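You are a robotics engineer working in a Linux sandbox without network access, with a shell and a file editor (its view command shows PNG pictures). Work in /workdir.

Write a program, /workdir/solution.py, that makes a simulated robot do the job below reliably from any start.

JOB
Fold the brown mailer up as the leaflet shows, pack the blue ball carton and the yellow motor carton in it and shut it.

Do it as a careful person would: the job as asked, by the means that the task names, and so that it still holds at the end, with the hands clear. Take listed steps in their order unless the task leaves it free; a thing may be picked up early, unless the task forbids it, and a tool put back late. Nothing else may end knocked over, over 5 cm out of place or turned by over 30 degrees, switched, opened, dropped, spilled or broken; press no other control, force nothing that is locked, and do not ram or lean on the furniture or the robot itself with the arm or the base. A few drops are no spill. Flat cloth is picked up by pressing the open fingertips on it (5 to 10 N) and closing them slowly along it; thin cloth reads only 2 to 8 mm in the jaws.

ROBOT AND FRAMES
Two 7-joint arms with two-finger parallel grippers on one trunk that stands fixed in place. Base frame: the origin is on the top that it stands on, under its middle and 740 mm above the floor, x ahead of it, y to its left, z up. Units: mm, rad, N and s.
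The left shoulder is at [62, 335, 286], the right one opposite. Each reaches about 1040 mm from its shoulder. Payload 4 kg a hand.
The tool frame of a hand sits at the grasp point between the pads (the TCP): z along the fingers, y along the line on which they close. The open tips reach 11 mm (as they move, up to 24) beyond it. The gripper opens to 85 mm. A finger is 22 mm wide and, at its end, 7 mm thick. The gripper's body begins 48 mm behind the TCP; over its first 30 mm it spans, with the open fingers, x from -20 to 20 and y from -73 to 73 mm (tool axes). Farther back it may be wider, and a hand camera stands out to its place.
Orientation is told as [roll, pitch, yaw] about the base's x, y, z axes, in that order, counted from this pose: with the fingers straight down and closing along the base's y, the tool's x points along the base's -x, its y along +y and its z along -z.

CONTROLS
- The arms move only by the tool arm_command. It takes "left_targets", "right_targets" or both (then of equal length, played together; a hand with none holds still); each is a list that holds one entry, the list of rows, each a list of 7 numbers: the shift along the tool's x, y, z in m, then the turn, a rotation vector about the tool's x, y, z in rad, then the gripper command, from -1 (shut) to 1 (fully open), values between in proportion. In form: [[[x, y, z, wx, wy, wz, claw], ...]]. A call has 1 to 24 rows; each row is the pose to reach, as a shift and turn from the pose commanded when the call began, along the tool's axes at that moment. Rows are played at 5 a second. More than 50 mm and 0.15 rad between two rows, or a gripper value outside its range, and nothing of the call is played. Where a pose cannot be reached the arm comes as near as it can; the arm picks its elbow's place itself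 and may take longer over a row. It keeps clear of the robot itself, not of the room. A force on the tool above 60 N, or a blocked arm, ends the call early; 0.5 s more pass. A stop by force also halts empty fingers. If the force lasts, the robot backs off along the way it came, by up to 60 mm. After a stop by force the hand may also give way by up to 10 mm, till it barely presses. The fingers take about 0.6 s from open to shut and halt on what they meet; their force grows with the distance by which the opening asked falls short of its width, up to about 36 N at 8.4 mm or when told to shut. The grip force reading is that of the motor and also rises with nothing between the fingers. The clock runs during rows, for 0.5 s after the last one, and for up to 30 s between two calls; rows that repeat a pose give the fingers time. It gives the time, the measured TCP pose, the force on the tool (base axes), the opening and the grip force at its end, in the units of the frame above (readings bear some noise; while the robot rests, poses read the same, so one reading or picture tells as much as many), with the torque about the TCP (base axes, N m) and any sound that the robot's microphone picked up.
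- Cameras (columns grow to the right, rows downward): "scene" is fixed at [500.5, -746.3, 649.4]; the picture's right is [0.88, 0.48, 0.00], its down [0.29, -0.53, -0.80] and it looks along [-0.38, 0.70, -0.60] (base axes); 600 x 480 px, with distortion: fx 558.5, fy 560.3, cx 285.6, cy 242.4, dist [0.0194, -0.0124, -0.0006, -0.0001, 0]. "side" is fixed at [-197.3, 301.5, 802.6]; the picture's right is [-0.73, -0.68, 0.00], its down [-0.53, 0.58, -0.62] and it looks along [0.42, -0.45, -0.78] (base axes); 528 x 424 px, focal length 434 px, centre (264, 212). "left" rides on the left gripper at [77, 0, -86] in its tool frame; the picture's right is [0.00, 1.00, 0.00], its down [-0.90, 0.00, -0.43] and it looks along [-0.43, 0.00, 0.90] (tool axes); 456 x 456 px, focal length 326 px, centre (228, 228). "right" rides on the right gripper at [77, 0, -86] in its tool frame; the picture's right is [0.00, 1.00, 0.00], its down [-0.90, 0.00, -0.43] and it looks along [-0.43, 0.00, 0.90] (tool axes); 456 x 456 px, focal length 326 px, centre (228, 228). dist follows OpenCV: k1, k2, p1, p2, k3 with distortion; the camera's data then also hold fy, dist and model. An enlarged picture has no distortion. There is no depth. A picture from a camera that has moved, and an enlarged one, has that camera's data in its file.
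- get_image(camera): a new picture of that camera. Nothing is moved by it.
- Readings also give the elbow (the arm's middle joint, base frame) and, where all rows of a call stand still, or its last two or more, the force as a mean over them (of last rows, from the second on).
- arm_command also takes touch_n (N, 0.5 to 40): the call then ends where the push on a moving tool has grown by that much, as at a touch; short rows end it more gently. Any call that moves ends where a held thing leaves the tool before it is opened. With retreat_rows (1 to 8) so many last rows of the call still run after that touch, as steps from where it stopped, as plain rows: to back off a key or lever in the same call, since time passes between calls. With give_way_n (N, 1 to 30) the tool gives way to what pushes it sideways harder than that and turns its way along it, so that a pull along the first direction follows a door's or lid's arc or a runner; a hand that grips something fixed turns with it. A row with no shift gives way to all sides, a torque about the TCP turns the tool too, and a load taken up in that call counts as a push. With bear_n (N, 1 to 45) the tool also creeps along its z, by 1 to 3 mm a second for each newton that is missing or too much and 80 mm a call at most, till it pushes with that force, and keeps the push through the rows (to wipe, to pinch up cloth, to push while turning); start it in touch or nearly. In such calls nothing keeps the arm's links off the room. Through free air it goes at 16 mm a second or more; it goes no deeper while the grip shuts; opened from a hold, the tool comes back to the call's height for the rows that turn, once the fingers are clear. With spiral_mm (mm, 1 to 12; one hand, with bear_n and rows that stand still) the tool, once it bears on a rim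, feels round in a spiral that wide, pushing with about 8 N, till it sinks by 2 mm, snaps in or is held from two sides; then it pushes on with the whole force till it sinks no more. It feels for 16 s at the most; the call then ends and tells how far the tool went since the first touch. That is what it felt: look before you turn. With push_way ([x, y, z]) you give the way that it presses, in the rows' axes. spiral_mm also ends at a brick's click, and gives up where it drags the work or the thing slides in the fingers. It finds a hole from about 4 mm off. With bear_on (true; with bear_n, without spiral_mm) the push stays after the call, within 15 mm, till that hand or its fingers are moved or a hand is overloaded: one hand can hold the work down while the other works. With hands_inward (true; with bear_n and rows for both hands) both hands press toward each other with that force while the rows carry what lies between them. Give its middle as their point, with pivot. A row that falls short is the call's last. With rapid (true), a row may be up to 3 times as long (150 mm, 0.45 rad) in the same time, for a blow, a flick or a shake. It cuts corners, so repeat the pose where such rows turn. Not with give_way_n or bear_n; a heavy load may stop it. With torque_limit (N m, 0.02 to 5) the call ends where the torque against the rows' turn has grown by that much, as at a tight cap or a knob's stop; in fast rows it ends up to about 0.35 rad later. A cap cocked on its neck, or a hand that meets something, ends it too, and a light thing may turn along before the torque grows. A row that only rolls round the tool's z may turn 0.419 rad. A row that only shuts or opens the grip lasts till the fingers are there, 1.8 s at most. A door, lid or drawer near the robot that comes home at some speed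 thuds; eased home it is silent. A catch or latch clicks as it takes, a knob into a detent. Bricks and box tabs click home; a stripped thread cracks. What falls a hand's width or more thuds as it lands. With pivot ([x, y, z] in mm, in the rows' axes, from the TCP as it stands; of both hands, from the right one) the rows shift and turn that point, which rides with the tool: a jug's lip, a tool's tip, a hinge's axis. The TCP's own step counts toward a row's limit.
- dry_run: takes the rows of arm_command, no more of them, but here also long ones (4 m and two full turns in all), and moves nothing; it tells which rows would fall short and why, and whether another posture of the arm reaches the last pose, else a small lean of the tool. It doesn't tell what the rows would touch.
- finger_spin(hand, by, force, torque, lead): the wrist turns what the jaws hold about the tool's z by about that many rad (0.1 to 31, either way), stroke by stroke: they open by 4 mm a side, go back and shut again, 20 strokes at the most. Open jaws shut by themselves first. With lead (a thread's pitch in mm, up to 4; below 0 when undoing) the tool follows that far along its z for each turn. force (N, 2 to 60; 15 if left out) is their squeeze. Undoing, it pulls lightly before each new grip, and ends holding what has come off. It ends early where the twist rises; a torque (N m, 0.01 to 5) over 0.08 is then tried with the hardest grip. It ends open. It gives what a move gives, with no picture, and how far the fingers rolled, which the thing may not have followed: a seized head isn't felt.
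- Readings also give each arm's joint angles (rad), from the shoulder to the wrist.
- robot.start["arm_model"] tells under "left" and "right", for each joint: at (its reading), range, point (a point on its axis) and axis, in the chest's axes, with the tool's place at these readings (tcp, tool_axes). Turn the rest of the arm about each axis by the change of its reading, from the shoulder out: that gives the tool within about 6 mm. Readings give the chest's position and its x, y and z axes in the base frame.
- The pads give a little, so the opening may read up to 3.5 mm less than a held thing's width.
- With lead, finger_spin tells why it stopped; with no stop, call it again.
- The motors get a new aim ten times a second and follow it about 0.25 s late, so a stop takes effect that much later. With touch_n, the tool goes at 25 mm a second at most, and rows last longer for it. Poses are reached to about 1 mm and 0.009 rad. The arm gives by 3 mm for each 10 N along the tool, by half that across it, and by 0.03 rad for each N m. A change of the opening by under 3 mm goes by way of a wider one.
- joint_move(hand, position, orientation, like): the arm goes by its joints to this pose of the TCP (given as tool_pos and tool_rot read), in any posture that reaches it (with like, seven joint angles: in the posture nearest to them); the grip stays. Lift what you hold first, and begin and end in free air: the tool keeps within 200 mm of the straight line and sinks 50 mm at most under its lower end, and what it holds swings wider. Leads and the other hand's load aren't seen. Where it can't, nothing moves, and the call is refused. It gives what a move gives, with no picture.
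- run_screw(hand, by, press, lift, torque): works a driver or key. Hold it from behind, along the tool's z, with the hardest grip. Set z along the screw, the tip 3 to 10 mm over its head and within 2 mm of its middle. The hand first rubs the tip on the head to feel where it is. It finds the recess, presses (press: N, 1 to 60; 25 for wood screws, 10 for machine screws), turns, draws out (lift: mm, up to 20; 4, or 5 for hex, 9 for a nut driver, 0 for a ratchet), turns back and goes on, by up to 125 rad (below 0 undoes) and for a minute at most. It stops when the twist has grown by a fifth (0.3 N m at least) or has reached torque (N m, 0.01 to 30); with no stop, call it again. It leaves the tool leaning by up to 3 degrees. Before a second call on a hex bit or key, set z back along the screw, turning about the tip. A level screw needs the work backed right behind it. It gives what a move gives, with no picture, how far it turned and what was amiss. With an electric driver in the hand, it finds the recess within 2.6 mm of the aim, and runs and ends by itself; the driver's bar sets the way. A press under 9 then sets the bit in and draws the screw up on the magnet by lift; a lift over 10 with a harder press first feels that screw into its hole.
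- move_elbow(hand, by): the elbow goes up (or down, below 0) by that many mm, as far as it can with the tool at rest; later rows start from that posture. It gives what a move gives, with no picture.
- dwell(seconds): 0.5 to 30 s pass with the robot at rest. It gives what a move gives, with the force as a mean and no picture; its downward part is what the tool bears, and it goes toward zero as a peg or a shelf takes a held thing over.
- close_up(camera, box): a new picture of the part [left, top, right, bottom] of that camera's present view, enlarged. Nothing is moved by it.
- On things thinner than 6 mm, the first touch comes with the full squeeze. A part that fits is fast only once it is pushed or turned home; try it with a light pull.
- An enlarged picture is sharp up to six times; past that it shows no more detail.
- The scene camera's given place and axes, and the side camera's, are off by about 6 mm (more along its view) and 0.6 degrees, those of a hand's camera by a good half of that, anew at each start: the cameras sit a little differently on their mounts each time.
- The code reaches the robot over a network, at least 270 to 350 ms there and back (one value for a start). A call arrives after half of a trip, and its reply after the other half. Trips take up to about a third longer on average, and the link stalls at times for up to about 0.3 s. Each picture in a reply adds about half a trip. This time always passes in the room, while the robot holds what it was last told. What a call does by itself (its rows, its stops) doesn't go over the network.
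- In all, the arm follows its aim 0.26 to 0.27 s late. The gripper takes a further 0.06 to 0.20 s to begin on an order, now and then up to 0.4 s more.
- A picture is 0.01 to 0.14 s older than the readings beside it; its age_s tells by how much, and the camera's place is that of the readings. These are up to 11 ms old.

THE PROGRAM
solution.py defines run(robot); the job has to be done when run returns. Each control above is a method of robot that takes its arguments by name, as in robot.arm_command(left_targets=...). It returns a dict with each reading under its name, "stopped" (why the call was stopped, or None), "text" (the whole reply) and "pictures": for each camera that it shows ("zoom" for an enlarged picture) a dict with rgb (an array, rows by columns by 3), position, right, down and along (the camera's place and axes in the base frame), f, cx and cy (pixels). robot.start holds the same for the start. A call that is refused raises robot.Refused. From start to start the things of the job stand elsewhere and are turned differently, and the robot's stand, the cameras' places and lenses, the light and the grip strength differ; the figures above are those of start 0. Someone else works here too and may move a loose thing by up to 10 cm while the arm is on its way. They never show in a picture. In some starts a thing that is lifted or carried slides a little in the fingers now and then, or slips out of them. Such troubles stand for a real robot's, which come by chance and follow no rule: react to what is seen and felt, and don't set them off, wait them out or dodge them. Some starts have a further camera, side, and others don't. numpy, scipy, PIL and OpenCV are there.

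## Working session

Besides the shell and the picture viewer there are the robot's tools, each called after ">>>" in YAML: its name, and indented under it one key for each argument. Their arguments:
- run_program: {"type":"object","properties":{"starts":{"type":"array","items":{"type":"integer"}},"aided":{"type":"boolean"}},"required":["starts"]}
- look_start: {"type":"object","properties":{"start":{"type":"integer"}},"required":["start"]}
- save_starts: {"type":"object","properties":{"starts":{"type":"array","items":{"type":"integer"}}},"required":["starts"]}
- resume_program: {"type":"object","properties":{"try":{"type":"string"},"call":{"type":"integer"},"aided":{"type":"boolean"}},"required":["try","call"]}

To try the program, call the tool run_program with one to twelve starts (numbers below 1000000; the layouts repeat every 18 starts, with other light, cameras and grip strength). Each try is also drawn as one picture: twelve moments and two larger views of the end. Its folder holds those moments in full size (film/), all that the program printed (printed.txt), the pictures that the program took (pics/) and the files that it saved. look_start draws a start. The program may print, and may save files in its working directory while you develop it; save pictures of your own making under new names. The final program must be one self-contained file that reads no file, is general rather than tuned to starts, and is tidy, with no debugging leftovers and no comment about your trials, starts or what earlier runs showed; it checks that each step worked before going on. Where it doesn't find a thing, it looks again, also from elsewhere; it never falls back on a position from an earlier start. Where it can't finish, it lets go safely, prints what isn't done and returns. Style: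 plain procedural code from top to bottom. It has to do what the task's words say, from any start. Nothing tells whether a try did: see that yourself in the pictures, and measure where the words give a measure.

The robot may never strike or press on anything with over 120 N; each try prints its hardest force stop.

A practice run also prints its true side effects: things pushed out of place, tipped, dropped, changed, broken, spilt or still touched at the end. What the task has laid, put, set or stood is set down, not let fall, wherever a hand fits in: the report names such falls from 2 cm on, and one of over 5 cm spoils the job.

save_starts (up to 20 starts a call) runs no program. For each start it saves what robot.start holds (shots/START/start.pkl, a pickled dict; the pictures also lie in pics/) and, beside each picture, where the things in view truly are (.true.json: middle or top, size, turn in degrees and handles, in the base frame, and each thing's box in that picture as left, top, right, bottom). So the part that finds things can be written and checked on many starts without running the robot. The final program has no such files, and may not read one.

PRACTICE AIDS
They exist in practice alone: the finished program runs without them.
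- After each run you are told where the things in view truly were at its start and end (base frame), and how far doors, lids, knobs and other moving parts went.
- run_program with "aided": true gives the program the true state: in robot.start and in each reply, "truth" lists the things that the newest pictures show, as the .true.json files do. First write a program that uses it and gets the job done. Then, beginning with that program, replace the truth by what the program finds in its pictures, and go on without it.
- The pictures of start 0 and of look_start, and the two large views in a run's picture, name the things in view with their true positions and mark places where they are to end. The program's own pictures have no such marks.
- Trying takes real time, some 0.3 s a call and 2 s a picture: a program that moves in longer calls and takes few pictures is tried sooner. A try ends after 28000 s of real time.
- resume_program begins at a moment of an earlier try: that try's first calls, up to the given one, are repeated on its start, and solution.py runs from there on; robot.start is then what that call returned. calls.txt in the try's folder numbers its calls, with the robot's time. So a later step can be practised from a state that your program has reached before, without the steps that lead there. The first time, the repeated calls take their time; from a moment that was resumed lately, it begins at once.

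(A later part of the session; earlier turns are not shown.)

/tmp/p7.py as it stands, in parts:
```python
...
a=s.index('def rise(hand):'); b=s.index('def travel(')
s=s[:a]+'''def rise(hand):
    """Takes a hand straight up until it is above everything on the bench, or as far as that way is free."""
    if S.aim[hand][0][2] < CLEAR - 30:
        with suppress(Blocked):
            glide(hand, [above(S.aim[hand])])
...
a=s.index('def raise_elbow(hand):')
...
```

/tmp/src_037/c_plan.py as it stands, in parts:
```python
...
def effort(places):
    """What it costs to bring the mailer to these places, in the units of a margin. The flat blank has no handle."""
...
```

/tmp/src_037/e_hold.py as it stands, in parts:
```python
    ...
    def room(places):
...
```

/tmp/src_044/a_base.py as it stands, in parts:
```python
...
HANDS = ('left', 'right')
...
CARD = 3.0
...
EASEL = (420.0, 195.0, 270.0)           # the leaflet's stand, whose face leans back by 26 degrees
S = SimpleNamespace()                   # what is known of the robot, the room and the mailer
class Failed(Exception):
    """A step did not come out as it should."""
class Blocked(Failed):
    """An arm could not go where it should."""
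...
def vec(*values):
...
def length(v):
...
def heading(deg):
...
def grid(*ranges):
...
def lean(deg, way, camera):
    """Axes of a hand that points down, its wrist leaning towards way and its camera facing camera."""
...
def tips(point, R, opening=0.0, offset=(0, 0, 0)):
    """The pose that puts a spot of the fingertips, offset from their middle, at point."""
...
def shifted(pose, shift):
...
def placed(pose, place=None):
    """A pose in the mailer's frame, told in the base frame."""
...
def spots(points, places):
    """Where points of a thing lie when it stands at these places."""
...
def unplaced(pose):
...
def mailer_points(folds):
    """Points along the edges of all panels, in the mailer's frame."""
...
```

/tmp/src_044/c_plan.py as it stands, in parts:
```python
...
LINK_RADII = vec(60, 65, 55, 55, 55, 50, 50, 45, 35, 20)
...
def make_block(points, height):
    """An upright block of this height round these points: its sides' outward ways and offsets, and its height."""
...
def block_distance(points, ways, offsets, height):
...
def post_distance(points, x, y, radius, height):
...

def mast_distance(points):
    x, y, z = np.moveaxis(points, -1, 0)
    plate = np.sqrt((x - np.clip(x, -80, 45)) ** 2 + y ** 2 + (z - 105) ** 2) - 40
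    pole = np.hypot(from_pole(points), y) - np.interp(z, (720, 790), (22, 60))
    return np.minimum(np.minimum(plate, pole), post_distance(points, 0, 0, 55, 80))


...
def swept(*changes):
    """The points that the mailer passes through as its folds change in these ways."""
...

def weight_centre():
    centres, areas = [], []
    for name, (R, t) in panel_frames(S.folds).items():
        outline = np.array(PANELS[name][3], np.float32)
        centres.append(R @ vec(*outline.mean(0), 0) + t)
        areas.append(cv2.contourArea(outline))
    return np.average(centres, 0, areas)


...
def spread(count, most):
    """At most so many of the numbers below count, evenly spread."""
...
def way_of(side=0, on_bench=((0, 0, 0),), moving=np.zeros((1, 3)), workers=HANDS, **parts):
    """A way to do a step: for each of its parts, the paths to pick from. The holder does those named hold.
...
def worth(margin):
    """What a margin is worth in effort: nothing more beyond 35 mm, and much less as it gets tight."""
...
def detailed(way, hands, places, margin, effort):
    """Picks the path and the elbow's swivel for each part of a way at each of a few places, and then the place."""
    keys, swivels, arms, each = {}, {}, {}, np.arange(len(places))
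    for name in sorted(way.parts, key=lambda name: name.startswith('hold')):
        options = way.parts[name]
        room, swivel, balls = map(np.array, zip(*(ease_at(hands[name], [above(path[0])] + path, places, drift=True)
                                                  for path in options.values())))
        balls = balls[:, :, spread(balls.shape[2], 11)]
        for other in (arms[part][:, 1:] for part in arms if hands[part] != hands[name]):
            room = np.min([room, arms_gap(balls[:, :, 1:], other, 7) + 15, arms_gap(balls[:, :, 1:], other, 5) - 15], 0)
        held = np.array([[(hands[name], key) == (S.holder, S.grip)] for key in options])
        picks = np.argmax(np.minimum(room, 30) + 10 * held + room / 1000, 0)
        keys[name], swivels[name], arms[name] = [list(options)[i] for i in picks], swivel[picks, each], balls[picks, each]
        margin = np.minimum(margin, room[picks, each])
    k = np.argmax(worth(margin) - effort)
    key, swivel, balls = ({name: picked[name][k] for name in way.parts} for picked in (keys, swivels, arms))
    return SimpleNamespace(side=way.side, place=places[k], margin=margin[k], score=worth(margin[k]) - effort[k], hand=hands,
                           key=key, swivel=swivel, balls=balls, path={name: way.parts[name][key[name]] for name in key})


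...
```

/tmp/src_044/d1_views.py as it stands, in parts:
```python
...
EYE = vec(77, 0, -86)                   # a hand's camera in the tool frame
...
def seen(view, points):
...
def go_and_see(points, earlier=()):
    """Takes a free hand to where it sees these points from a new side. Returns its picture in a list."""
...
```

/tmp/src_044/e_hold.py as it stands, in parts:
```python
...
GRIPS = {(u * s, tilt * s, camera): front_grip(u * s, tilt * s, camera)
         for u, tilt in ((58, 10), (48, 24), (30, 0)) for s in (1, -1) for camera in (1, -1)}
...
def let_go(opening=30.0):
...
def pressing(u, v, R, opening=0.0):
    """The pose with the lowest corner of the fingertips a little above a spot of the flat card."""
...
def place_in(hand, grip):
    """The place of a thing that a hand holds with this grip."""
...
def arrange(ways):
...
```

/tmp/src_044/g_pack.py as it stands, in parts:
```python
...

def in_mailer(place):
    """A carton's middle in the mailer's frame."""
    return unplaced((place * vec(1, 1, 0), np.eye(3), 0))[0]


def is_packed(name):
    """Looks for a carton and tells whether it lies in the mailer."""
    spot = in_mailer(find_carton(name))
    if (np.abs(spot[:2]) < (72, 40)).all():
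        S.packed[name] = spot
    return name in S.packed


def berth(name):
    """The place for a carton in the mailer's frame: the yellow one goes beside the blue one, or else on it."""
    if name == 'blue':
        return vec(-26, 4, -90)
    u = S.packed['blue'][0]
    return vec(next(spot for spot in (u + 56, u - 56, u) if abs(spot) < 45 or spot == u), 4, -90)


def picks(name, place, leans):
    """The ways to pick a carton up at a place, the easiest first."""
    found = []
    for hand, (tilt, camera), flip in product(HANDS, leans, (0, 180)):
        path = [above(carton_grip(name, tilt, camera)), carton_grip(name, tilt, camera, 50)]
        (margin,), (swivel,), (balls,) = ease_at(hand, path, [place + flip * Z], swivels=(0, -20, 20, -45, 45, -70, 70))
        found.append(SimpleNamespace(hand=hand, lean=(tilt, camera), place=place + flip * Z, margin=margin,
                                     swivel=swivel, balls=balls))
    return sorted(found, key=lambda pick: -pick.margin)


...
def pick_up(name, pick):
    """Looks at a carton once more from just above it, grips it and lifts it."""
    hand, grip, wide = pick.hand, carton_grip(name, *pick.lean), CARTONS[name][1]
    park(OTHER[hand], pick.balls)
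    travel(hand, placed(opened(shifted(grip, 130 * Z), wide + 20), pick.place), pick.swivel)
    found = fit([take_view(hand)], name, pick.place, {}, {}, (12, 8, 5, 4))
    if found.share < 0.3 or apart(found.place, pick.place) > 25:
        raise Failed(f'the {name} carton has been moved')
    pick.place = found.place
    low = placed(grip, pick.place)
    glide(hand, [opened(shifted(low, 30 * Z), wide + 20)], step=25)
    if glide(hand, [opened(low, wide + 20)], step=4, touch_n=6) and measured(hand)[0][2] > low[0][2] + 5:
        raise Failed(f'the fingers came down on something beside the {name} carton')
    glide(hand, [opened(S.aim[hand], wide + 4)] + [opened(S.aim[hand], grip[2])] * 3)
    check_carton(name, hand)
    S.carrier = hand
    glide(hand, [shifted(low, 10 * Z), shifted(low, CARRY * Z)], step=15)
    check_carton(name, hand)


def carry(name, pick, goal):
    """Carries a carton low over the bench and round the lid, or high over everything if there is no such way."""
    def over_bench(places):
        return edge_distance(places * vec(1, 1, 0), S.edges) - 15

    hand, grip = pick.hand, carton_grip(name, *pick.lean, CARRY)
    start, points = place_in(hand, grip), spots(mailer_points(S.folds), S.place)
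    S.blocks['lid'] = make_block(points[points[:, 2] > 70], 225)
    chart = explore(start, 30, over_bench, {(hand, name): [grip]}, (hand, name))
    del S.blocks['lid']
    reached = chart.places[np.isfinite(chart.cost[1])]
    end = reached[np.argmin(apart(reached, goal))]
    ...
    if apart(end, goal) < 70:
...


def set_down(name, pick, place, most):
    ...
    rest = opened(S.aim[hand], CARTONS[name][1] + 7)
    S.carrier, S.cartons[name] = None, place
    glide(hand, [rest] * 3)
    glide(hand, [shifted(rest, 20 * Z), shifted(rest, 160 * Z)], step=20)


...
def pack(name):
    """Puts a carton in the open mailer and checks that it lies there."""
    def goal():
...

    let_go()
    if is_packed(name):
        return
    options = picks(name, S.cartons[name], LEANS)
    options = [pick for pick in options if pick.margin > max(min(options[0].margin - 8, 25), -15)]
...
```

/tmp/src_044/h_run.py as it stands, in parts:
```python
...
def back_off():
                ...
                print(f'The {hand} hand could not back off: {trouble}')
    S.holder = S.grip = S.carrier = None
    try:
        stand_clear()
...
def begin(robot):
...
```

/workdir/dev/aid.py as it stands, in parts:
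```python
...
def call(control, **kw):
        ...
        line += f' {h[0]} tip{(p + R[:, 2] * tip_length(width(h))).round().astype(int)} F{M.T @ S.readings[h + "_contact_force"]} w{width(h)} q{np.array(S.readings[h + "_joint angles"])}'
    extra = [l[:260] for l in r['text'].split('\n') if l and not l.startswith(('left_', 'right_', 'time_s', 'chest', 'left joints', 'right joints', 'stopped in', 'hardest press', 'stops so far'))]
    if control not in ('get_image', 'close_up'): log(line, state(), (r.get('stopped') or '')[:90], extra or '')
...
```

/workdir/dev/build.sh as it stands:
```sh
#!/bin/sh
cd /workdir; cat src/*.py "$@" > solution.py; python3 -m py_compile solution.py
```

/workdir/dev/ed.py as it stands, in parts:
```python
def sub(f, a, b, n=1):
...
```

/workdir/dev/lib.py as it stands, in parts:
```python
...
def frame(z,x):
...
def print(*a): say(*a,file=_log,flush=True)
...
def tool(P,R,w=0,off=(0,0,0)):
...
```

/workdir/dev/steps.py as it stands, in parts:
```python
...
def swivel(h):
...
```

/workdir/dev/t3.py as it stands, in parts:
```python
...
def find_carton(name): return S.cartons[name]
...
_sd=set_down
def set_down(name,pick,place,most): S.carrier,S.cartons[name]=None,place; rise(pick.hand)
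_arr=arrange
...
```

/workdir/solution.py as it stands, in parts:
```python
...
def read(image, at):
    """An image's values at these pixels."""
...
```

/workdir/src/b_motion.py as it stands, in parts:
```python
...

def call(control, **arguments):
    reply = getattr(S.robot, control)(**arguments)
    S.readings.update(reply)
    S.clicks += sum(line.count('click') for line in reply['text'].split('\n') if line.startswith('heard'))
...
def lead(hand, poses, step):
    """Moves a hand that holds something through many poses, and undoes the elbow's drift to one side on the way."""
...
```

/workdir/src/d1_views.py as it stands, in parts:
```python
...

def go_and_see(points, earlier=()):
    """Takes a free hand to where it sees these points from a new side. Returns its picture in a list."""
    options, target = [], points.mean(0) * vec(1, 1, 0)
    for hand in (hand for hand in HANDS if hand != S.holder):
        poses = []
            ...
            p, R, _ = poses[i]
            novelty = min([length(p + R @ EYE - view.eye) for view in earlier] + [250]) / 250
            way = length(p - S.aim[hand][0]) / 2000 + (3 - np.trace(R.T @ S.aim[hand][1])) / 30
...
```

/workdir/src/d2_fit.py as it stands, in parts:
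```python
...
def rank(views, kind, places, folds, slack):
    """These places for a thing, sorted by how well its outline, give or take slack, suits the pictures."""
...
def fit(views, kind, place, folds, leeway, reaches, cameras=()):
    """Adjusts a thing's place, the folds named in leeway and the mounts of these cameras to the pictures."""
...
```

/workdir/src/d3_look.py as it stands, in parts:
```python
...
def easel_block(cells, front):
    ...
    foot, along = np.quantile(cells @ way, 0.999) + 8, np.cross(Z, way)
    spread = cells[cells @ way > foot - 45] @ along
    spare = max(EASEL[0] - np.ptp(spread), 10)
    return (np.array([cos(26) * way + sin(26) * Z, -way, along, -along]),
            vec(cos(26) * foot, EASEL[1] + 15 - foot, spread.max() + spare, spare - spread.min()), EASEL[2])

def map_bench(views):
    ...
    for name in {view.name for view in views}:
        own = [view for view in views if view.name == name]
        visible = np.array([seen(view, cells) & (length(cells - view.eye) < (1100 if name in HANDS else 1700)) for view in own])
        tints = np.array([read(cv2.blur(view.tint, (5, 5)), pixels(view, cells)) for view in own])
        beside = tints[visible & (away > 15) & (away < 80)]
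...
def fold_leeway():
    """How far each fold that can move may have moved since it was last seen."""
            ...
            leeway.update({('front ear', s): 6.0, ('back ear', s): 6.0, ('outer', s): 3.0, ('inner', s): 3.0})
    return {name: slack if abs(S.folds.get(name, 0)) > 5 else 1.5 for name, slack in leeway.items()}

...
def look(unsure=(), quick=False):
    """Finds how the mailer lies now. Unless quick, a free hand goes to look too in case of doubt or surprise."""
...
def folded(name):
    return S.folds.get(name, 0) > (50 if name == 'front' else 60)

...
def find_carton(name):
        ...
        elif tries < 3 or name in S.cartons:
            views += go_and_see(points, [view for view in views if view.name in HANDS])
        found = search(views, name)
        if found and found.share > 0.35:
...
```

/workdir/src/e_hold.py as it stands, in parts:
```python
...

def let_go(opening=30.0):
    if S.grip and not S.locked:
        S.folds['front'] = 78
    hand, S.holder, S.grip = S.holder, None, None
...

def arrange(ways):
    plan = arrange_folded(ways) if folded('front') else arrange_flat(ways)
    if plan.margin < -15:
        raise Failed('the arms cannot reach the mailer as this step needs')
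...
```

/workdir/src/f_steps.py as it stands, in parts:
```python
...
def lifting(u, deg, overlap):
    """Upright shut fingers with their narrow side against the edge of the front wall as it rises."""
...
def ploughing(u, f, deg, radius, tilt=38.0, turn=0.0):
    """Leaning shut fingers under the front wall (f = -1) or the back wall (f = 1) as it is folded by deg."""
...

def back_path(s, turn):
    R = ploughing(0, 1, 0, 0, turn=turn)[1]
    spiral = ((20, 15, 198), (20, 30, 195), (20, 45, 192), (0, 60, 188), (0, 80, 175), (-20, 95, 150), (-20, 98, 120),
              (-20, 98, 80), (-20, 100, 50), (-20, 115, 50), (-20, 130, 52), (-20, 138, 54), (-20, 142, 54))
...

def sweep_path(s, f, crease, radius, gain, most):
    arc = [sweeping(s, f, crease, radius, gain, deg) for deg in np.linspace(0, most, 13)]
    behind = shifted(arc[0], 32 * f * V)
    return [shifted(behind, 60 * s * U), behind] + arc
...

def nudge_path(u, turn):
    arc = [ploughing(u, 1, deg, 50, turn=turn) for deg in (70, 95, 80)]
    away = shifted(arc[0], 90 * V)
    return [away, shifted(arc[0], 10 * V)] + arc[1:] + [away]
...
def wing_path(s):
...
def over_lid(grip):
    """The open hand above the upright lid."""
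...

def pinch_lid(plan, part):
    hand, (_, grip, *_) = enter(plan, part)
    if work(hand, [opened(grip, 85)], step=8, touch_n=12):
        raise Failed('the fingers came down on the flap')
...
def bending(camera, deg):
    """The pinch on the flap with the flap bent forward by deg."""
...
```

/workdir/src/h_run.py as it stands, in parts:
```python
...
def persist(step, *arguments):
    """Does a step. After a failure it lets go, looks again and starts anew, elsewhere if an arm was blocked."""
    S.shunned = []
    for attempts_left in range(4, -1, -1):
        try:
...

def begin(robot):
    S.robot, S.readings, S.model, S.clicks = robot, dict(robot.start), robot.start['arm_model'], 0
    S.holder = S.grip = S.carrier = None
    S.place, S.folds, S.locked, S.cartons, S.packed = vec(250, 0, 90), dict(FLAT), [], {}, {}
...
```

```bash
cd /workdir; for d in runs/03[7-9]_start* runs/04*_start*; do [ -f $d/log.txt ] || continue; n=$(grep -c 'move_carton>pick_up' $d/log.txt); [ $n -gt 0 ] && echo -n "$(basename $d):$((n/4)) "; done; echo; grep -H 'left the tool' runs/03[7-9]_start*/log.txt runs/04*_start*/log.txt | grep -v 'let_go\|lock_side' | sed 's/ q\[[^]]*\]//; s/front=.*@/@/; s/stopped in//; s/the held thing.*//' | cut -c1-170 | head -30
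```

```text
037_start0:2 037_start16:2 037_start2:2 037_start3:2 037_start5:2 037_start6:3 037_start9:2 039_start22:2 039_start24:2 039_start25:2 039_start27:2 039_start29:2 039_start30:2 039_start32:2 039_start35:2 041_start36:2 041_start38:2 041_start39:2 041_start41:3 041_start44:2 041_start46:2 041_start47:2 041_start49:3 041_start51:2 042_start55:3 042_start61:2 042_start62:2 042_start63:2 042_start66:2 042_start69:2 042_start70:2 042_start71:2 044_start72:2 044_start74:2 044_start75:2 044_start76:2 044_start77:2 044_start78:2 044_start81:2 044_start82:3 044_start85:3 044_start86:2 044_start87:3 
runs/037_start16/log.txt:#416 1362/902 arm_c shut_lid l tip[ -1 -23  82] F[-0.4  0.4  0.7] w45.9 @266,-173,165  row 3 (left hand): 
runs/037_start3/log.txt:#427 1565/996 arm_c shut_lid l tip[  0 -23  82] F[ 0.2 -1.2  1.7] w45.1 @240,-172,180  row 3 (left hand): 
runs/039_start32/log.txt:#445 1440/995 arm_c shut_lid l tip[  1 -24  81] F[-0.5 -1.9  1.5] w45.7 @244,-139,173  row 3 (left hand): 
runs/041_start36/log.txt:#248 1130/566 arm_c roll_side r tip[-86  -8  55] F[ 0.3 -0.6  4.9] w20.4 @312,-348,107  row 10 (right hand): 
runs/041_start37/log.txt:#238 1142/564 arm_c roll_side r tip[86 -8 54] F[ 0.1 -0.3  4.7] w20.9 @293,-121,-70  row 10 (right hand): 
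runs/041_start39/log.txt:#237 1094/537 arm_c roll_side r tip[86 -8 54] F[ 0.3 -1.   3.1] w21.7 @317,-138,-73  row 10 (right hand): 
runs/041_start41/log.txt:#313 1330/713 arm_c roll_side l tip[88 -9 55] F[ 1.3 -0.1  0.8] w22.5 @241,143,27  row 10 (left hand): 
runs/041_start44/log.txt:#194 960/453 arm_c roll_side r tip[-87  -7  54] F[1.1 0.3 2.4] w21.7 @262,-131,162  row 10 (right hand): 
runs/041_start44/log.txt:#236 1156/541 arm_c roll_side l tip[86 -8 55] F[ 0.4 -0.6  2.9] w20.7 @322,-130,87  row 10 (left hand): 
runs/041_start46/log.txt:#186 949/428 arm_c roll_side r tip[-85  -7  56] F[0.3 0.4 2.9] w23.2 @360,249,102  row 10 (right hand): 
runs/041_start46/log.txt:#187 960/432 arm_c roll_side r tip[-86  -9  54] F[-0.2  0.5  2.5] w19.7 @360,250,102  row 11 (right hand): 
runs/041_start47/log.txt:#352 1697/962 arm_c roll_side r tip[87 -9 55] F[-1.1 -0.6  2.9] w22.8 @-42,-165,173  row 10 (right hand): 
runs/041_start48/log.txt:#224 1033/506 arm_c roll_side r tip[-88  -9  54] F[ 0.6 -0.5 -0.7] w23.0 @223,-166,176  row 10 (right hand): 
runs/041_start48/log.txt:#277 1286/629 arm_c roll_side r tip[-87  -8  51] F[ 0.2 -0.6  1.2] w23.4 @222,-165,176  row 10 (right hand): 
runs/041_start49/log.txt:#276 1203/618 arm_c roll_side r tip[-86  -8  53] F[0.  0.2 3.5] w21.6 @254,-126,166  row 10 (right hand): 
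runs/041_start49/log.txt:#327 1392/724 arm_c roll_side r tip[89 -9 57] F[-0.3 -0.6  2.9] w21.4 @222,-123,-14  row 10 (right hand): 
runs/041_start49/log.txt:#328 1396/727 arm_c roll_side r tip[86 -7 51] F[-0.6 -0.9  3. ] w21.4 @222,-123,-14  row 6 (right hand): 
runs/041_start49/log.txt:#644 2281/1353 arm_c shut_lid l tip[  0 -44  64] F[ 0.  -0.8  0.8] w71.8 @220,-84,-70  row 3 (left hand): 
runs/041_start49/log.txt:#693 2395/1446 arm_c shut_lid l tip[  0 -44  64] F[-0.3 -0.4  1.7] w72.5 @220,-83,-70  row 3 (left hand): 
runs/041_start49/log.txt:#742 2507/1539 arm_c shut_lid l tip[ -1 -45  63] F[-1.1  0.8  0.3] w71.7 @221,-83,-70  row 3 (left hand): 
runs/041_start51/log.txt:#264 1204/601 arm_c roll_side r tip[85 -8 55] F[ 1.3 -0.4  3.3] w23.2 @342,366,-120  row 10 (right hand): 
runs/041_start51/log.txt:#528 2038/1167 arm_c shut_lid l tip[ -1 -24  79] F[-0.8 -0.7  1.6] w45.6 @302,384,-177  row 3 (left hand): 
runs/041_start52/log.txt:#198 1007/468 arm_c roll_side r tip[86 -9 54] F[-1.4 -0.   2.9] w21.1 @273,-97,-57  row 10 (right hand): 
runs/041_start52/log.txt:#306 1483/725 arm_c roll_side r tip[85 -9 12] F[-0.2  0.2  0.1] w23.5 @273,-100,-60  row 9 (right hand): 
runs/042_start66/log.txt:#292 1172/720 arm_c roll_side l tip[86 -9 56] F[-0.2  0.4  2.9] w20.3 @315,-353,105  row 10 (left hand): 
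runs/042_start69/log.txt:#382 1406/927 arm_c roll_side l tip[-87  -9  55] F[ 0.4 -0.8  4.3] w20.4 @330,311,-115  row 10 (left hand): 
runs/042_start70/log.txt:#275 1073/650 arm_c roll_side l tip[85 -8 56] F[0.2 0.1 2.9] w20.8 @352,-299,115  row 10 (left hand): 
runs/044_start72/log.txt:#241 689/564 arm_c roll_side r tip[-88  -9  55] F[0.2 1.1 2.7] w23.9 @258,-159,153  row 10 (right hand): 
runs/044_start77/log.txt:#265 670/576 arm_c roll_side r tip[-85  -9  55] F[-0.9 -0.3  3. ] w19.9 @319,182,99  row 10 (right hand): 
runs/044_start78/log.txt:#256 760/620 arm_c roll_side r tip[-86  -7  12] F[-0.1  0.3  0.2] w21.2 @265,-111,160  row 9 (right hand): 
```

```bash
cd /workdir; python - <<'E'
import sys; sys.path.insert(0,'dev')
from ed import sub
f='src/g_pack.py'
sub(f, '''def in_mailer(place):
    """A carton's middle in the mailer's frame."""
    return unplaced((place * vec(1, 1, 0), np.eye(3), 0))[0]


def is_packed(name):
    """Looks for a carton and tells whether it lies in the mailer."""
    spot = in_mailer(find_carton(name))
    if (np.abs(spot[:2]) < (72, 40)).all():
        S.packed[name] = spot
    return name in S.packed
''', '''def is_packed(name):
    """Looks for a carton and tells whether it lies in the mailer. One that does not is in the mailer's way."""
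    place = find_carton(name)
    S.packed[name] = unplaced((place * vec(1, 1, 0), np.eye(3), 0))[0]
    S.blocks[name] = make_block(spots(grid((-45, 45), (-32, 32), [0]), place), 25)
    if (np.abs(S.packed[name][:2]) < (72, 40)).all():
        del S.blocks[name]
    else:
        del S.packed[name]
    return name in S.packed


def lid_block():
    points = spots(mailer_points(S.folds), S.place)
    return make_block(points[points[:, 2] > 70], 225)
''')
sub(f, '''        found.append(SimpleNamespace(hand=hand,''', '''        margin = min(margin, (block_distance(balls, *lid_block()) - LINK_RADII).min() + 10)
        found.append(SimpleNamespace(hand=hand,''')
sub(f, '''        raise Failed(f'the fingers came down on something beside''', '''        raise Blocked(f'the fingers came down on something beside''')
sub(f, '''    S.carrier = hand
''', '''    S.carrier, S.lifted = hand, name
''')
sub(f, '''    start, points = place_in(hand, grip), spots(mailer_points(S.folds), S.place)
    S.blocks['lid'] = make_block(points[points[:, 2] > 70], 225)
''', '''    start, S.blocks['lid'] = place_in(hand, grip), lid_block()
''')
sub(f, '''    S.carrier, S.cartons[name] = None, place
''', '''    S.carrier, S.lifted, S.cartons[name] = None, None, place
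''')
sub(f, '''    """Puts a carton in the open mailer and checks that it lies there."""''', '''    """Puts a carton in the open mailer and checks that it lies there. One that has fallen into it is laid anew."""''')
sub(f, '''    if is_packed(name):
        return
    options''', '''    fallen, S.lifted = S.lifted == name, None
    if is_packed(name) and not fallen:
        return
    options''')
sub('src/h_run.py', '''    S.holder = S.grip = S.carrier = None
    S.place,''', '''    S.holder = S.grip = S.carrier = S.lifted = None
    S.place,''')
E
sed -i 's/S.carrier,S.cartons\[name\]=None,place/S.carrier,S.lifted,S.cartons[name]=None,None,place/' dev/t3.py
sh dev/build.sh dev/aid.py; (timeout 550 python dev/t3.py 11 15 9 0 1 2 3 4 5 > /tmp/t3a.txt 2>&1 &) ; timeout 550 python dev/t3.py 6 7 8 10 12 13 14 16 17 > /tmp/t3b.txt 2>&1; sleep 20; cat /tmp/t3a.txt /tmp/t3b.txt | sed 's/ @[-0-9,]*//g' | cut -c1-260
```

```text
6 survey [36]raise_f [34]raise_b [41]fold_ea [40]fold_ea [34]roll_si [38]roll_si [45]pack [45]pack [41]fold_wi [36]fold_wi [35]shut_li The mailer is folded, packed and shut.
    846 44
7 survey [45]raise_f [38]raise_b [41]fold_ea [41]fold_ea [41]roll_si [39]roll_si [45]pack [45]pack [45]fold_wi [45]fold_wi [37]shut_li The mailer is folded, packed and shut.
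    863 40
8 survey [45]raise_f [36]raise_b [41]fold_ea [37]fold_ea [41]roll_si [36]roll_si [27]pack [41]pack [44]fold_wi [40]fold_wi [37]shut_li The mailer is folded, packed and shut.
    869 41
10 survey [45]raise_f [45]raise_b [45]fold_ea [35]fold_ea [39]roll_si [36]roll_si [45]pack [45]pack [45]fold_wi [41]fold_wi [45]shut_li The mailer is folded, packed and shut.
    867 38
12 survey [45]raise_f [39]raise_b [43]fold_ea [30]fold_ea [40]roll_si [37]roll_si [45]pack [24]pack [45]fold_wi [38]fold_wi [37]shut_li The mailer is folded, packed and shut.
    848 43
13 survey [35]raise_f [37]raise_b [41]fold_ea [41]fold_ea [23]roll_si [36]roll_si [45]pack [38]pack [41]fold_wi [35]fold_wi [29]shut_li The mailer is folded, packed and shut.
    855 38
14 survey [43]raise_f [35]raise_b [43]fold_ea [36]fold_ea [37]roll_si [35]roll_si [45]pack [45]pack [41]fold_wi [36]fold_wi [35]shut_li The mailer is folded, packed and shut.
    824 38
16 survey [45]raise_f [38]raise_b [41]fold_ea [38]fold_ea [38]roll_si [45]roll_si [45]pack [45]pack [31]fold_wi [41]fold_wi [40]shut_li The mailer is folded, packed and shut.
    791 27
17 survey [45]raise_f [35]raise_b [41]fold_ea [37]fold_ea [45]roll_si [29]roll_si [45]pack [36]pack [37]fold_wi [40]fold_wi [35]shut_li The mailer is folded, packed and shut.
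    860 46
```

```bash
cd /workdir; sleep 60; cat /tmp/t3a.txt | sed 's/ @[-0-9,]*//g' | cut -c1-260; pgrep -f t3.py; ls runs/044_start75/state*; grep '^==' runs/044_start75/log.txt | cut -c1-40
```

```text
11 survey [29]raise_f [9]raise_b [45]fold_ea [22]fold_ea [22]roll_si [37]roll_si [36]pack [27]pack [40]fold_wi [37]fold_wi [33]shut_li The mailer is folded, packed and shut.
    969 74
15 survey [28]raise_f [35]raise_b [45]fold_ea [36]fold_ea [36]roll_si [27]roll_si [38]pack [45]pack [41]fold_wi [33]fold_wi [35]shut_li The mailer is folded, packed and shut.
    983 63
9 survey [41]raise_f [23]raise_b [43]fold_ea [39]fold_ea [31]roll_si [36]roll_si [39]pack [45]pack [43]fold_wi [38]fold_wi [32]shut_li The mailer is folded, packed and shut.
    874 37
0 survey [45]raise_f [35]raise_b [37]fold_ea [45]fold_ea [42]roll_si [43]roll_si [45]pack [45]pack [36]fold_wi [35]fold_wi [41]shut_li The mailer is folded, packed and shut.
    833 41
1 survey [45]raise_f [36]raise_b [36]fold_ea [45]fold_ea [41]roll_si [37]roll_si [45]pack [45]pack [41]fold_wi [41]fold_wi [33]shut_li The mailer is folded, packed and shut.
    844 36
2 survey [45]raise_f [40]raise_b [42]fold_ea [38]fold_ea [41]roll_si [36]roll_si [45]pack [45]pack [41]fold_wi [37]fold_wi [37]shut_li The mailer is folded, packed and shut.
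    845 30
3 survey [45]raise_f [35]raise_b [45]fold_ea [41]fold_ea [34]roll_si [41]roll_si [45]pack [45]pack [35]fold_wi [36]fold_wi [45]shut_li The mailer is folded, packed and shut.
    852 30
4 survey [37]raise_f [45]raise_b [41]fold_ea [38]fold_ea [41]roll_si [36]roll_si [45]pack [41]pack [41]fold_wi [43]fold_wi [35]shut_li The mailer is folded, packed and shut.
    807 33
5 survey [45]raise_f [39]raise_b [44]fold_ea [41]fold_ea [45]roll_si [37]roll_si [45]pack [45]pack [41]fold_wi [44]fold_wi [36]shut_li The mailer is folded, packed and shut.
    863 33
runs/044_start75/state037.pkl
runs/044_start75/state062.pkl
runs/044_start75/state126.pkl
runs/044_start75/state153.pkl
runs/044_start75/state192.pkl
runs/044_start75/state226.pkl
runs/044_start75/state270.pkl
runs/044_start75/state301.pkl
runs/044_start75/state329.pkl
runs/044_start75/state368.pkl
runs/044_start75/state410.pkl
runs/044_start75/state471.pkl
== survey rt=74  @236,-146,106
== raise_front rt=143 front=81 @236,-146
== raise_back rt=331 front=72 back=91 fl
== fold_ears rt=400 front=90 back=80 fla
== fold_ears rt=519 front=90 back=79 fla
== roll_side rt=644 front=90 back=85 fla
== roll_side rt=763 front=90 back=86 fla
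== pack rt=801 front=90 back=86 flap=-10
== pack rt=841 front=90 back=86 flap=-10
== fold_wing rt=930 front=90 back=87 fla
== fold_wing rt=1069 front=90 back=87 fl
== shut_lid rt=1222 front=89 back=91 lid
```

```bash
cd /workdir; sh dev/build.sh; python - <<'E'
import re,ast
src=open('solution.py').read(); tree=ast.parse(src)
names=[n.name for n in tree.body if isinstance(n,(ast.FunctionDef,ast.ClassDef))]
for n in tree.body:
    if isinstance(n,ast.Assign):
        for t in n.targets: names+= [x.id for x in ast.walk(t) if isinstance(x,ast.Name)]
    if isinstance(n,(ast.Import,ast.ImportFrom)): names+=[a.asname or a.name for a in n.names]
used=[x.id for x in ast.walk(tree) if isinstance(x,ast.Name) and isinstance(x.ctx,ast.Load)]
print('unused',[n for n in names if n not in used]); print('dups',{n for n in names if names.count(n)>1})
for f in ast.walk(tree):
    if isinstance(f,ast.FunctionDef):
        st={x.id for x in ast.walk(f) if isinstance(x,ast.Name) and isinstance(x.ctx,ast.Store)}|{a.arg for a in f.args.args}
        ld={x.id for x in ast.walk(f) if isinstance(x,ast.Name) and isinstance(x.ctx,ast.Load)}
        if st-ld-{'_'}: print(f.name,'unused',st-ld-{'_'})
        if st&set(names): print(f.name,'shadows',st&set(names))
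L=src.split('\n'); print(len(L),[(i+1,len(l)) for i,l in enumerate(L) if len(l)>125], sum(len(l)>120 for l in L))
print([f.name for f in tree.body if isinstance(f,ast.FunctionDef) and not ast.get_docstring(f) and len(f.body)>2])
E
python -m pyflakes solution.py 2>&1 | head
```

```text
unused ['run']
dups set()
detailed shadows {'picks'}
easel_block shadows {'spread'}
1989 [(659, 127), (1078, 128), (1164, 129), (1433, 127), (1434, 127), (1480, 126), (1491, 128), (1732, 126), (1754, 129), (1948, 130)] 27
['call', 'mast_distance', 'weight_centre', 'let_go', 'arrange', 'back_path', 'sweep_path', 'nudge_path', 'pinch_lid', 'begin', 'run']
python3.13: No module named pyflakes
```

```bash
cd /workdir; awk 'length>120 {print FILENAME":"FNR": "$0}' src/*.py | cut -c5-
```

```text
c_plan.py:50:     """For an array of joint angles (rad): the tool's places and axes, the arm's balls and how each joint moves the tool."""
c_plan.py:64:     """Joint angles and balls along several paths of rows. The elbow drifts so that the joints move as little as they can."""
c_plan.py:188:         gaps += [post_distance(standing, 60, 330 * s, 55, 300).min(-1) for s in (1, -1)] + [mast_distance(standing).min(-1)]
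c_plan.py:274:         keys[name], swivels[name], arms[name] = [list(options)[i] for i in picks], swivel[picks, each], balls[picks, each]
c_plan.py:278:     return SimpleNamespace(side=way.side, place=places[k], margin=margin[k], score=worth(margin[k]) - effort[k], hand=hands,
c_plan.py:324:     """The charted way to the place nearest to goal, as pairs of a grip and its places. It ends in the wished grip if cheap."""
d2_fit.py:179:     spacing, height, turns, slack = (24, 3, range(-180, 180, 8), 18) if kind == 'mailer' else (8, 14, range(0, 180, 15), 7)
d3_look.py:37:         visible = np.array([seen(view, cells) & (length(cells - view.eye) < (1100 if name in HANDS else 1700)) for view in own])
d3_look.py:123:         ranked = rank(views, 'mailer', S.place + grid(range(-132, 133, 12), range(-132, 133, 12), range(-42, 43, 6)), S.folds, 9)
d3_look.py:135:             found = fit(views, 'mailer', found.place, {**found.folds, **change}, {**fold_leeway(), name: 10.0}, (8, 5, 4))
d3_look.py:144:         surprise = found.share < 0.7 or any(abs(found.folds.get(name, 0) - S.folds.get(name, 0)) > 20 for name in unsure)
d3_look.py:153:         views = views + go_and_see(spots(mailer_points(S.folds), S.place), [view for view in views if view.name in HANDS])
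e_hold.py:118:         lead(hand, [placed(shifted(GRIPS[key], Z), place) for place in places[1:]] + [placed(GRIPS[key], places[-1])], 25)
f_steps.py:18:     rising = [lifting(u, *at) for at in ((-0.7, 9.5), (5, 9.5), (12, 9.5), (22, 9), (30, 8.5), (45, 7), (60, 5.5), (70, 4))]
f_steps.py:19:     return ([shifted(lifting(u, 0, -9.5), 9 * Z), lifting(u, -0.7, -4.5)] + rising + [lifting(u, 70, -12), lifting(u, 15, -25)]
f_steps.py:20:             + [ploughing(u, -1, deg, radius, tilt, turn) for deg, radius in [(12, 80)] + [(d, 50) for d in range(18, 147, 8)]])
f_steps.py:29:     holds = {(turn, camera): [pressing(0, 30 + abs(turn) / 4, lean(25, heading(90 + turn), camera * heading(90 + turn)), 80)]
f_steps.py:32:     plan = arrange([way_of(0, [(0, -40, 0)], swept({'front': 30}, {'front': 90}, {'front': 145}), hold=holds, work=paths)])
f_steps.py:66:     moving = np.vstack([swept({'back': 15}, {'back': 60}, {'back': 150}), grid((100 * s, 160 * s, 222 * s), (-55, 55), [50])])
f_steps.py:77:     """Gets a finger under the lid and creases the back wall. The finger stays, or the lid's weight would tip the blank over."""
f_steps.py:188:     """Squeezes the rolled wall, drags its tabs down to their slots and presses them home. Returns whether they clicked."""
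f_steps.py:279:         ways.append(way_of(s, work={0: wing_path(s)}, hold_lid={key: [over_lid(grip), grip] for key, grip in grips.items()}))
f_steps.py:318:     return tips(point + (CARD / 2 + 3.15) * face, R, opening, vec(0, finger * np.sign(R[1, 1]) * (opening / 2 + 3.15), -3.15))
f_steps.py:325:             (-6, 15, 45, 30, 15), (-2, 42, 45, 30, 15), (14, 46, 44, 35, 15), (30, 50, 42, 45, 15), (42, 60, 39, 45, 22),
f_steps.py:326:             (47, 75, 37, 45, 30), (48, 95, 35, 45, 32), (49, 114, 34, 45, 32), (57, 114, 34, 45, 31), (64, 114, 34, 45, 30)):
f_steps.py:340:         bend={camera: [over_lid(bending(camera, 0))] + [bending(camera, deg) for deg in range(0, 71, 10)] for camera in (1, -1)},
h_run.py:30:                 look([name for name in fold_leeway() if name[0] != 'inner' and (name not in ('lid', 'flap') or step is shut_lid)])
```

```bash
cd /workdir; python - <<'E'
import sys; sys.path.insert(0,'dev')
from ed import sub
f='src/c_plan.py'
sub(f,'''    """For an array of joint angles (rad): the tool's places and axes, the arm's balls and how each joint moves the tool."""''',
'''    """For an array of joint angles (rad): the tool's places and axes, the arm's balls and how the joints move them."""''')
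sub(f,'''    """Joint angles and balls along several paths of rows. The elbow drifts so that the joints move as little as they can."""''',
'''    """Joint angles and balls along several paths of rows. The elbow drifts so that the joints move the least."""''')
sub(f,'''        gaps += [post_distance(standing, 60, 330 * s, 55, 300).min(-1) for s in (1, -1)] + [mast_distance(standing).min(-1)]
''','''        gaps += [post_distance(standing, 60, 330 * s, 55, 300).min(-1) for s in (1, -1)]
        gaps += [mast_distance(standing).min(-1)]
''')
sub(f,'''        picks = np.argmax(np.minimum(room, 30) + 10 * held + room / 1000, 0)
        keys[name], swivels[name], arms[name] = [list(options)[i] for i in picks], swivel[picks, each], balls[picks, each]
        margin = np.minimum(margin, room[picks, each])
''','''        best = np.argmax(np.minimum(room, 30) + 10 * held + room / 1000, 0)
        keys[name], swivels[name], arms[name] = [list(options)[i] for i in best], swivel[best, each], balls[best, each]
        margin = np.minimum(margin, room[best, each])
''')
sub(f,'''    return SimpleNamespace(side=way.side, place=places[k], margin=margin[k], score=worth(margin[k]) - effort[k], hand=hands,
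                           key=key, swivel=swivel, balls=balls, path={name: way.parts[name][key[name]] for name in key})
''','''    return SimpleNamespace(side=way.side, place=places[k], margin=margin[k], score=worth(margin[k]) - effort[k],
                           hand=hands, key=key, swivel=swivel, balls=balls,
                           path={name: way.parts[name][key[name]] for name in key})
''')
sub(f,'''    """The charted way to the place nearest to goal, as pairs of a grip and its places. It ends in the wished grip if cheap."""''',
'''    """The charted way to the place nearest to goal, as pairs of a grip and its places.

    It ends in the wished grip if that costs little more."""''')
sub(f,'''def mast_distance(points):
''','''def mast_distance(points):
    """How far points lie from the robot's mast and its foot."""
''')
sub(f,'''def weight_centre():
''','''def weight_centre():
    """The centre of the mailer's weight in its own frame, folded as it is now."""
''')
f='src/d2_fit.py'
sub(f,'''    spacing, height, turns, slack = (24, 3, range(-180, 180, 8), 18) if kind == 'mailer' else (8, 14, range(0, 180, 15), 7)
''','''    spacing, height, slack = (24, 3, 18) if kind == 'mailer' else (8, 14, 7)
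    turns = range(-180, 180, 8) if kind == 'mailer' else range(0, 180, 15)
''')
f='src/d3_look.py'
sub(f,'''    spread = cells[cells @ way > foot - 45] @ along
    spare = max(EASEL[0] - np.ptp(spread), 10)
''','''    edge = cells[cells @ way > foot - 45] @ along
    spare = max(EASEL[0] - np.ptp(edge), 10)
''')
sub(f,'spread.max() + spare, spare - spread.min()','edge.max() + spare, spare - edge.min()')
sub(f,'''        own = [view for view in views if view.name == name]
        visible = np.array([seen(view, cells) & (length(cells - view.eye) < (1100 if name in HANDS else 1700)) for view in own])
''','''        own, sight = [view for view in views if view.name == name], 1100 if name in HANDS else 1700
        visible = np.array([seen(view, cells) & (length(cells - view.eye) < sight) for view in own])
''')
sub(f,'''        ranked = rank(views, 'mailer', S.place + grid(range(-132, 133, 12), range(-132, 133, 12), range(-42, 43, 6)), S.folds, 9)
''','''        around = S.place + grid(range(-132, 133, 12), range(-132, 133, 12), range(-42, 43, 6))
        ranked = rank(views, 'mailer', around, S.folds, 9)
''')
sub(f,'''            found = fit(views, 'mailer', found.place, {**found.folds, **change}, {**fold_leeway(), name: 10.0}, (8, 5, 4))
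''','''            leeway = {**fold_leeway(), name: 10.0}
            found = fit(views, 'mailer', found.place, {**found.folds, **change}, leeway, (8, 5, 4))
''')
sub(f,'''        surprise = found.share < 0.7 or any(abs(found.folds.get(name, 0) - S.folds.get(name, 0)) > 20 for name in unsure)
''','''        surprise = found.share < 0.7 or any(abs(found.folds[name] - S.folds[name]) > 20 for name in unsure)
''')
sub(f,'''        views = views + go_and_see(spots(mailer_points(S.folds), S.place), [view for view in views if view.name in HANDS])
''','''        views = views + go_and_see(spots(mailer_points(S.folds), S.place), views)
''')
sub(f,'''            views += go_and_see(points, [view for view in views if view.name in HANDS])
''','''            views += go_and_see(points, views)
''')
sub(f,'''    return {name: slack if abs(S.folds.get(name, 0)) > 5''','''    return {name: slack if abs(S.folds[name]) > 5''')
sub(f,'''    return S.folds.get(name, 0) > (50''','''    return S.folds[name] > (50''')
f='src/d1_views.py'
sub(f,'''def go_and_see(points, earlier=()):
    """Takes a free hand to where it sees these points from a new side. Returns its picture in a list."""
    options, target = [], points.mean(0) * vec(1, 1, 0)
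''','''def go_and_see(points, earlier):
    """Takes a free hand to where it sees these points anew after the earlier views. Returns its picture in a list."""
    options, target = [], points.mean(0) * vec(1, 1, 0)
    eyes = [view.eye for view in earlier if view.name in HANDS]
''')
sub(f,'''[length(p + R @ EYE - view.eye) for view in earlier]''','''[length(p + R @ EYE - eye) for eye in eyes]''')
f='src/e_hold.py'
sub(f,'''    try:
        lead(hand, [placed(shifted(GRIPS[key], Z), place) for place in places[1:]] + [placed(GRIPS[key], places[-1])], 25)
''','''    poses = [placed(shifted(GRIPS[key], Z), place) for place in places[1:]] + [placed(GRIPS[key], places[-1])]
    try:
        lead(hand, poses, 25)
''')
sub(f,'''def let_go(opening=30.0):
''','''def let_go(opening=30.0):
    """The hand that holds the mailer, if any, lets go and rises."""
''')
sub(f,'''def arrange(ways):
''','''def arrange(ways):
    """Picks a way to do a step and brings the mailer to its place for that."""
''')
f='src/f_steps.py'
sub(f,'''    rising = [lifting(u, *at) for at in ((-0.7, 9.5), (5, 9.5), (12, 9.5), (22, 9), (30, 8.5), (45, 7), (60, 5.5), (70, 4))]
    return ([shifted(lifting(u, 0, -9.5), 9 * Z), lifting(u, -0.7, -4.5)] + rising + [lifting(u, 70, -12), lifting(u, 15, -25)]
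            + [ploughing(u, -1, deg, radius, tilt, turn) for deg, radius in [(12, 80)] + [(d, 50) for d in range(18, 147, 8)]])
''','''    """The fingers go down beside the front wall's edge, lift it, leave it and then push from under it."""
    edge = ((-0.7, -4.5), (-0.7, 9.5), (5, 9.5), (12, 9.5), (22, 9), (30, 8.5), (45, 7), (60, 5.5), (70, 4),
            (70, -12), (15, -25))
    under = [(12, 80)] + [(deg, 50) for deg in range(18, 147, 8)]
    return ([shifted(lifting(u, 0, -9.5), 9 * Z)] + [lifting(u, deg, overlap) for deg, overlap in edge]
            + [ploughing(u, -1, deg, radius, tilt, turn) for deg, radius in under])
''')
sub(f,'''    holds = {(turn, camera): [pressing(0, 30 + abs(turn) / 4, lean(25, heading(90 + turn), camera * heading(90 + turn)), 80)]
             for turn in (0, 25, -25, 50, -50) for camera in (1, -1)}
''','''    holds = {(turn, camera): [pressing(0, 30 + abs(turn) / 4, lean(25, way, camera * way), 80)]
             for turn in (0, 25, -25, 50, -50) for way in [heading(90 + turn)] for camera in (1, -1)}
''')
sub(f,'''    plan = arrange([way_of(0, [(0, -40, 0)], swept({'front': 30}, {'front': 90}, {'front': 145}), hold=holds, work=paths)])
''','''    moving = swept({'front': 30}, {'front': 90}, {'front': 145})
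    plan = arrange([way_of(0, [(0, -40, 0)], moving, hold=holds, work=paths)])
''')
sub(f,'''    moving = np.vstack([swept({'back': 15}, {'back': 60}, {'back': 150}), grid((100 * s, 160 * s, 222 * s), (-55, 55), [50])])
''','''    moving = np.vstack([swept({'back': 15}, {'back': 60}, {'back': 150}),
                        grid((100 * s, 160 * s, 222 * s), (-55, 55), [50])])
''')
sub(f,'''    """Gets a finger under the lid and creases the back wall. The finger stays, or the lid's weight would tip the blank over."""''',
'''    """Gets a finger under the lid and creases the back wall.

    The finger stays there, or the lid's weight would tip the blank over."""''')
sub(f,'''    """Squeezes the rolled wall, drags its tabs down to their slots and presses them home. Returns whether they clicked."""''',
'''    """Squeezes the rolled wall, drags its tabs to their slots and presses them home. Returns whether they clicked."""''')
sub(f,'''        ways.append(way_of(s, work={0: wing_path(s)}, hold_lid={key: [over_lid(grip), grip] for key, grip in grips.items()}))
''','''        holds = {key: [over_lid(grip), grip] for key, grip in grips.items()}
        ways.append(way_of(s, work={0: wing_path(s)}, hold_lid=holds))
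''')
sub(f,'''    return tips(point + (CARD / 2 + 3.15) * face, R, opening, vec(0, finger * np.sign(R[1, 1]) * (opening / 2 + 3.15), -3.15))
''','''    offset = vec(0, finger * np.sign(R[1, 1]) * (opening / 2 + 3.15), -3.15)
    return tips(point + (CARD / 2 + 3.15) * face, R, opening, offset)
''')
sub(f,'''            (-6, 15, 45, 30, 15), (-2, 42, 45, 30, 15), (14, 46, 44, 35, 15), (30, 50, 42, 45, 15), (42, 60, 39, 45, 22),
            (47, 75, 37, 45, 30), (48, 95, 35, 45, 32), (49, 114, 34, 45, 32), (57, 114, 34, 45, 31), (64, 114, 34, 45, 30)):
''','''            (-6, 15, 45, 30, 15), (-2, 42, 45, 30, 15), (14, 46, 44, 35, 15), (30, 50, 42, 45, 15),
            (42, 60, 39, 45, 22), (47, 75, 37, 45, 30), (48, 95, 35, 45, 32), (49, 114, 34, 45, 32),
            (57, 114, 34, 45, 31), (64, 114, 34, 45, 30)):
''')
sub(f,'''        bend={camera: [over_lid(bending(camera, 0))] + [bending(camera, deg) for deg in range(0, 71, 10)] for camera in (1, -1)},
''','''        bend={camera: [over_lid(bending(camera, 0))] + [bending(camera, deg) for deg in range(0, 71, 10)]
              for camera in (1, -1)},
''')
sub(f,'''def back_path(s, turn):
''','''def back_path(s, turn):
    """The fingers go in under the lid, raise it with the back wall and slide down to push on the wall itself."""
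''')
sub(f,'''def sweep_path(s, f, crease, radius, gain, most):
''','''def sweep_path(s, f, crease, radius, gain, most):
    """The fingers come in from the side, behind an ear or wing, and take it round its crease."""
''')
sub(f,'''def nudge_path(u, turn):
''','''def nudge_path(u, turn):
    """A push that sets the back wall upright, so that its ears lie low enough for a side wall to go over them."""
''')
sub(f,'''def pinch_lid(plan, part):
''','''def pinch_lid(plan, part):
    """Lowers the open fingers over the upright lid and shuts them on it. Returns the hand."""
''')
sub('src/b_motion.py','''def call(control, **arguments):
''','''def call(control, **arguments):
    """Uses one of the robot's controls, and keeps its readings and the count of the clicks that it heard."""
''')
f='src/h_run.py'
sub(f,'''    S.shunned = []
''','''    S.shunned, trusted = [], () if step is shut_lid else ('lid', 'flap')
''')
sub(f,'''                look([name for name in fold_leeway() if name[0] != 'inner' and (name not in ('lid', 'flap') or step is shut_lid)])
''','''                look([name for name in fold_leeway() if name[0] != 'inner' and name not in trusted])
''')
sub(f,'''def begin(robot):
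''','''def begin(robot):
    """Sets up what is known before the first look."""
''')
E
awk 'length>120 {print FILENAME":"FNR": "$0}' src/*.py | cut -c5-; grep -n "folds.get\|S.folds = \|S.folds, " src/*.py | cut -c1-170
```

```text
src/a_base.py:191:        Q, crease = rot(vec(*way, 0), folds.get(name, 0.0)), vec(*point, CARD / 2)
src/c_plan.py:197:    points = np.vstack([mailer_points({**S.folds, **change}) for change in changes])
src/d2_fit.py:137:    x = np.concatenate([place, [folds.get(name, 0.0) for name in leeway]] + [S.mounts[name] for name in cameras])
src/d3_look.py:87:    S.place, S.folds = found.place, dict(FLAT)
src/d3_look.py:117:    found = fit(views, 'mailer', S.place, S.folds, fold_leeway(), (10, 6, 4))
src/d3_look.py:119:        wider = fit(views, 'mailer', S.place, S.folds, fold_leeway(), (30, 20, 14, 10, 6, 4))
src/d3_look.py:124:        ranked = rank(views, 'mailer', around, S.folds, 9)
src/d3_look.py:125:        other = best_fit(views, 'mailer', ranked, S.folds, fold_leeway(), (14, 9, 6, 4))
src/d3_look.py:151:                S.folds = found.folds
src/h_run.py:45:    S.place, S.folds, S.locked, S.cartons, S.packed = vec(250, 0, 90), dict(FLAT), [], {}, {}
```

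```bash
cd /workdir; sh dev/build.sh dev/aid.py; timeout 300 python dev/t3.py 11 | sed 's/ @[-0-9,]*//g'; sh dev/build.sh; python -c "
exec(open('solution.py').read()); print('ok')"
```

```text
11 survey [29]raise_f [9]raise_b [45]fold_ea [22]fold_ea [22]roll_si [37]roll_si [36]pack [27]pack [40]fold_wi [37]fold_wi [33]shut_li The mailer is folded, packed and shut.
    969 77
ok
```

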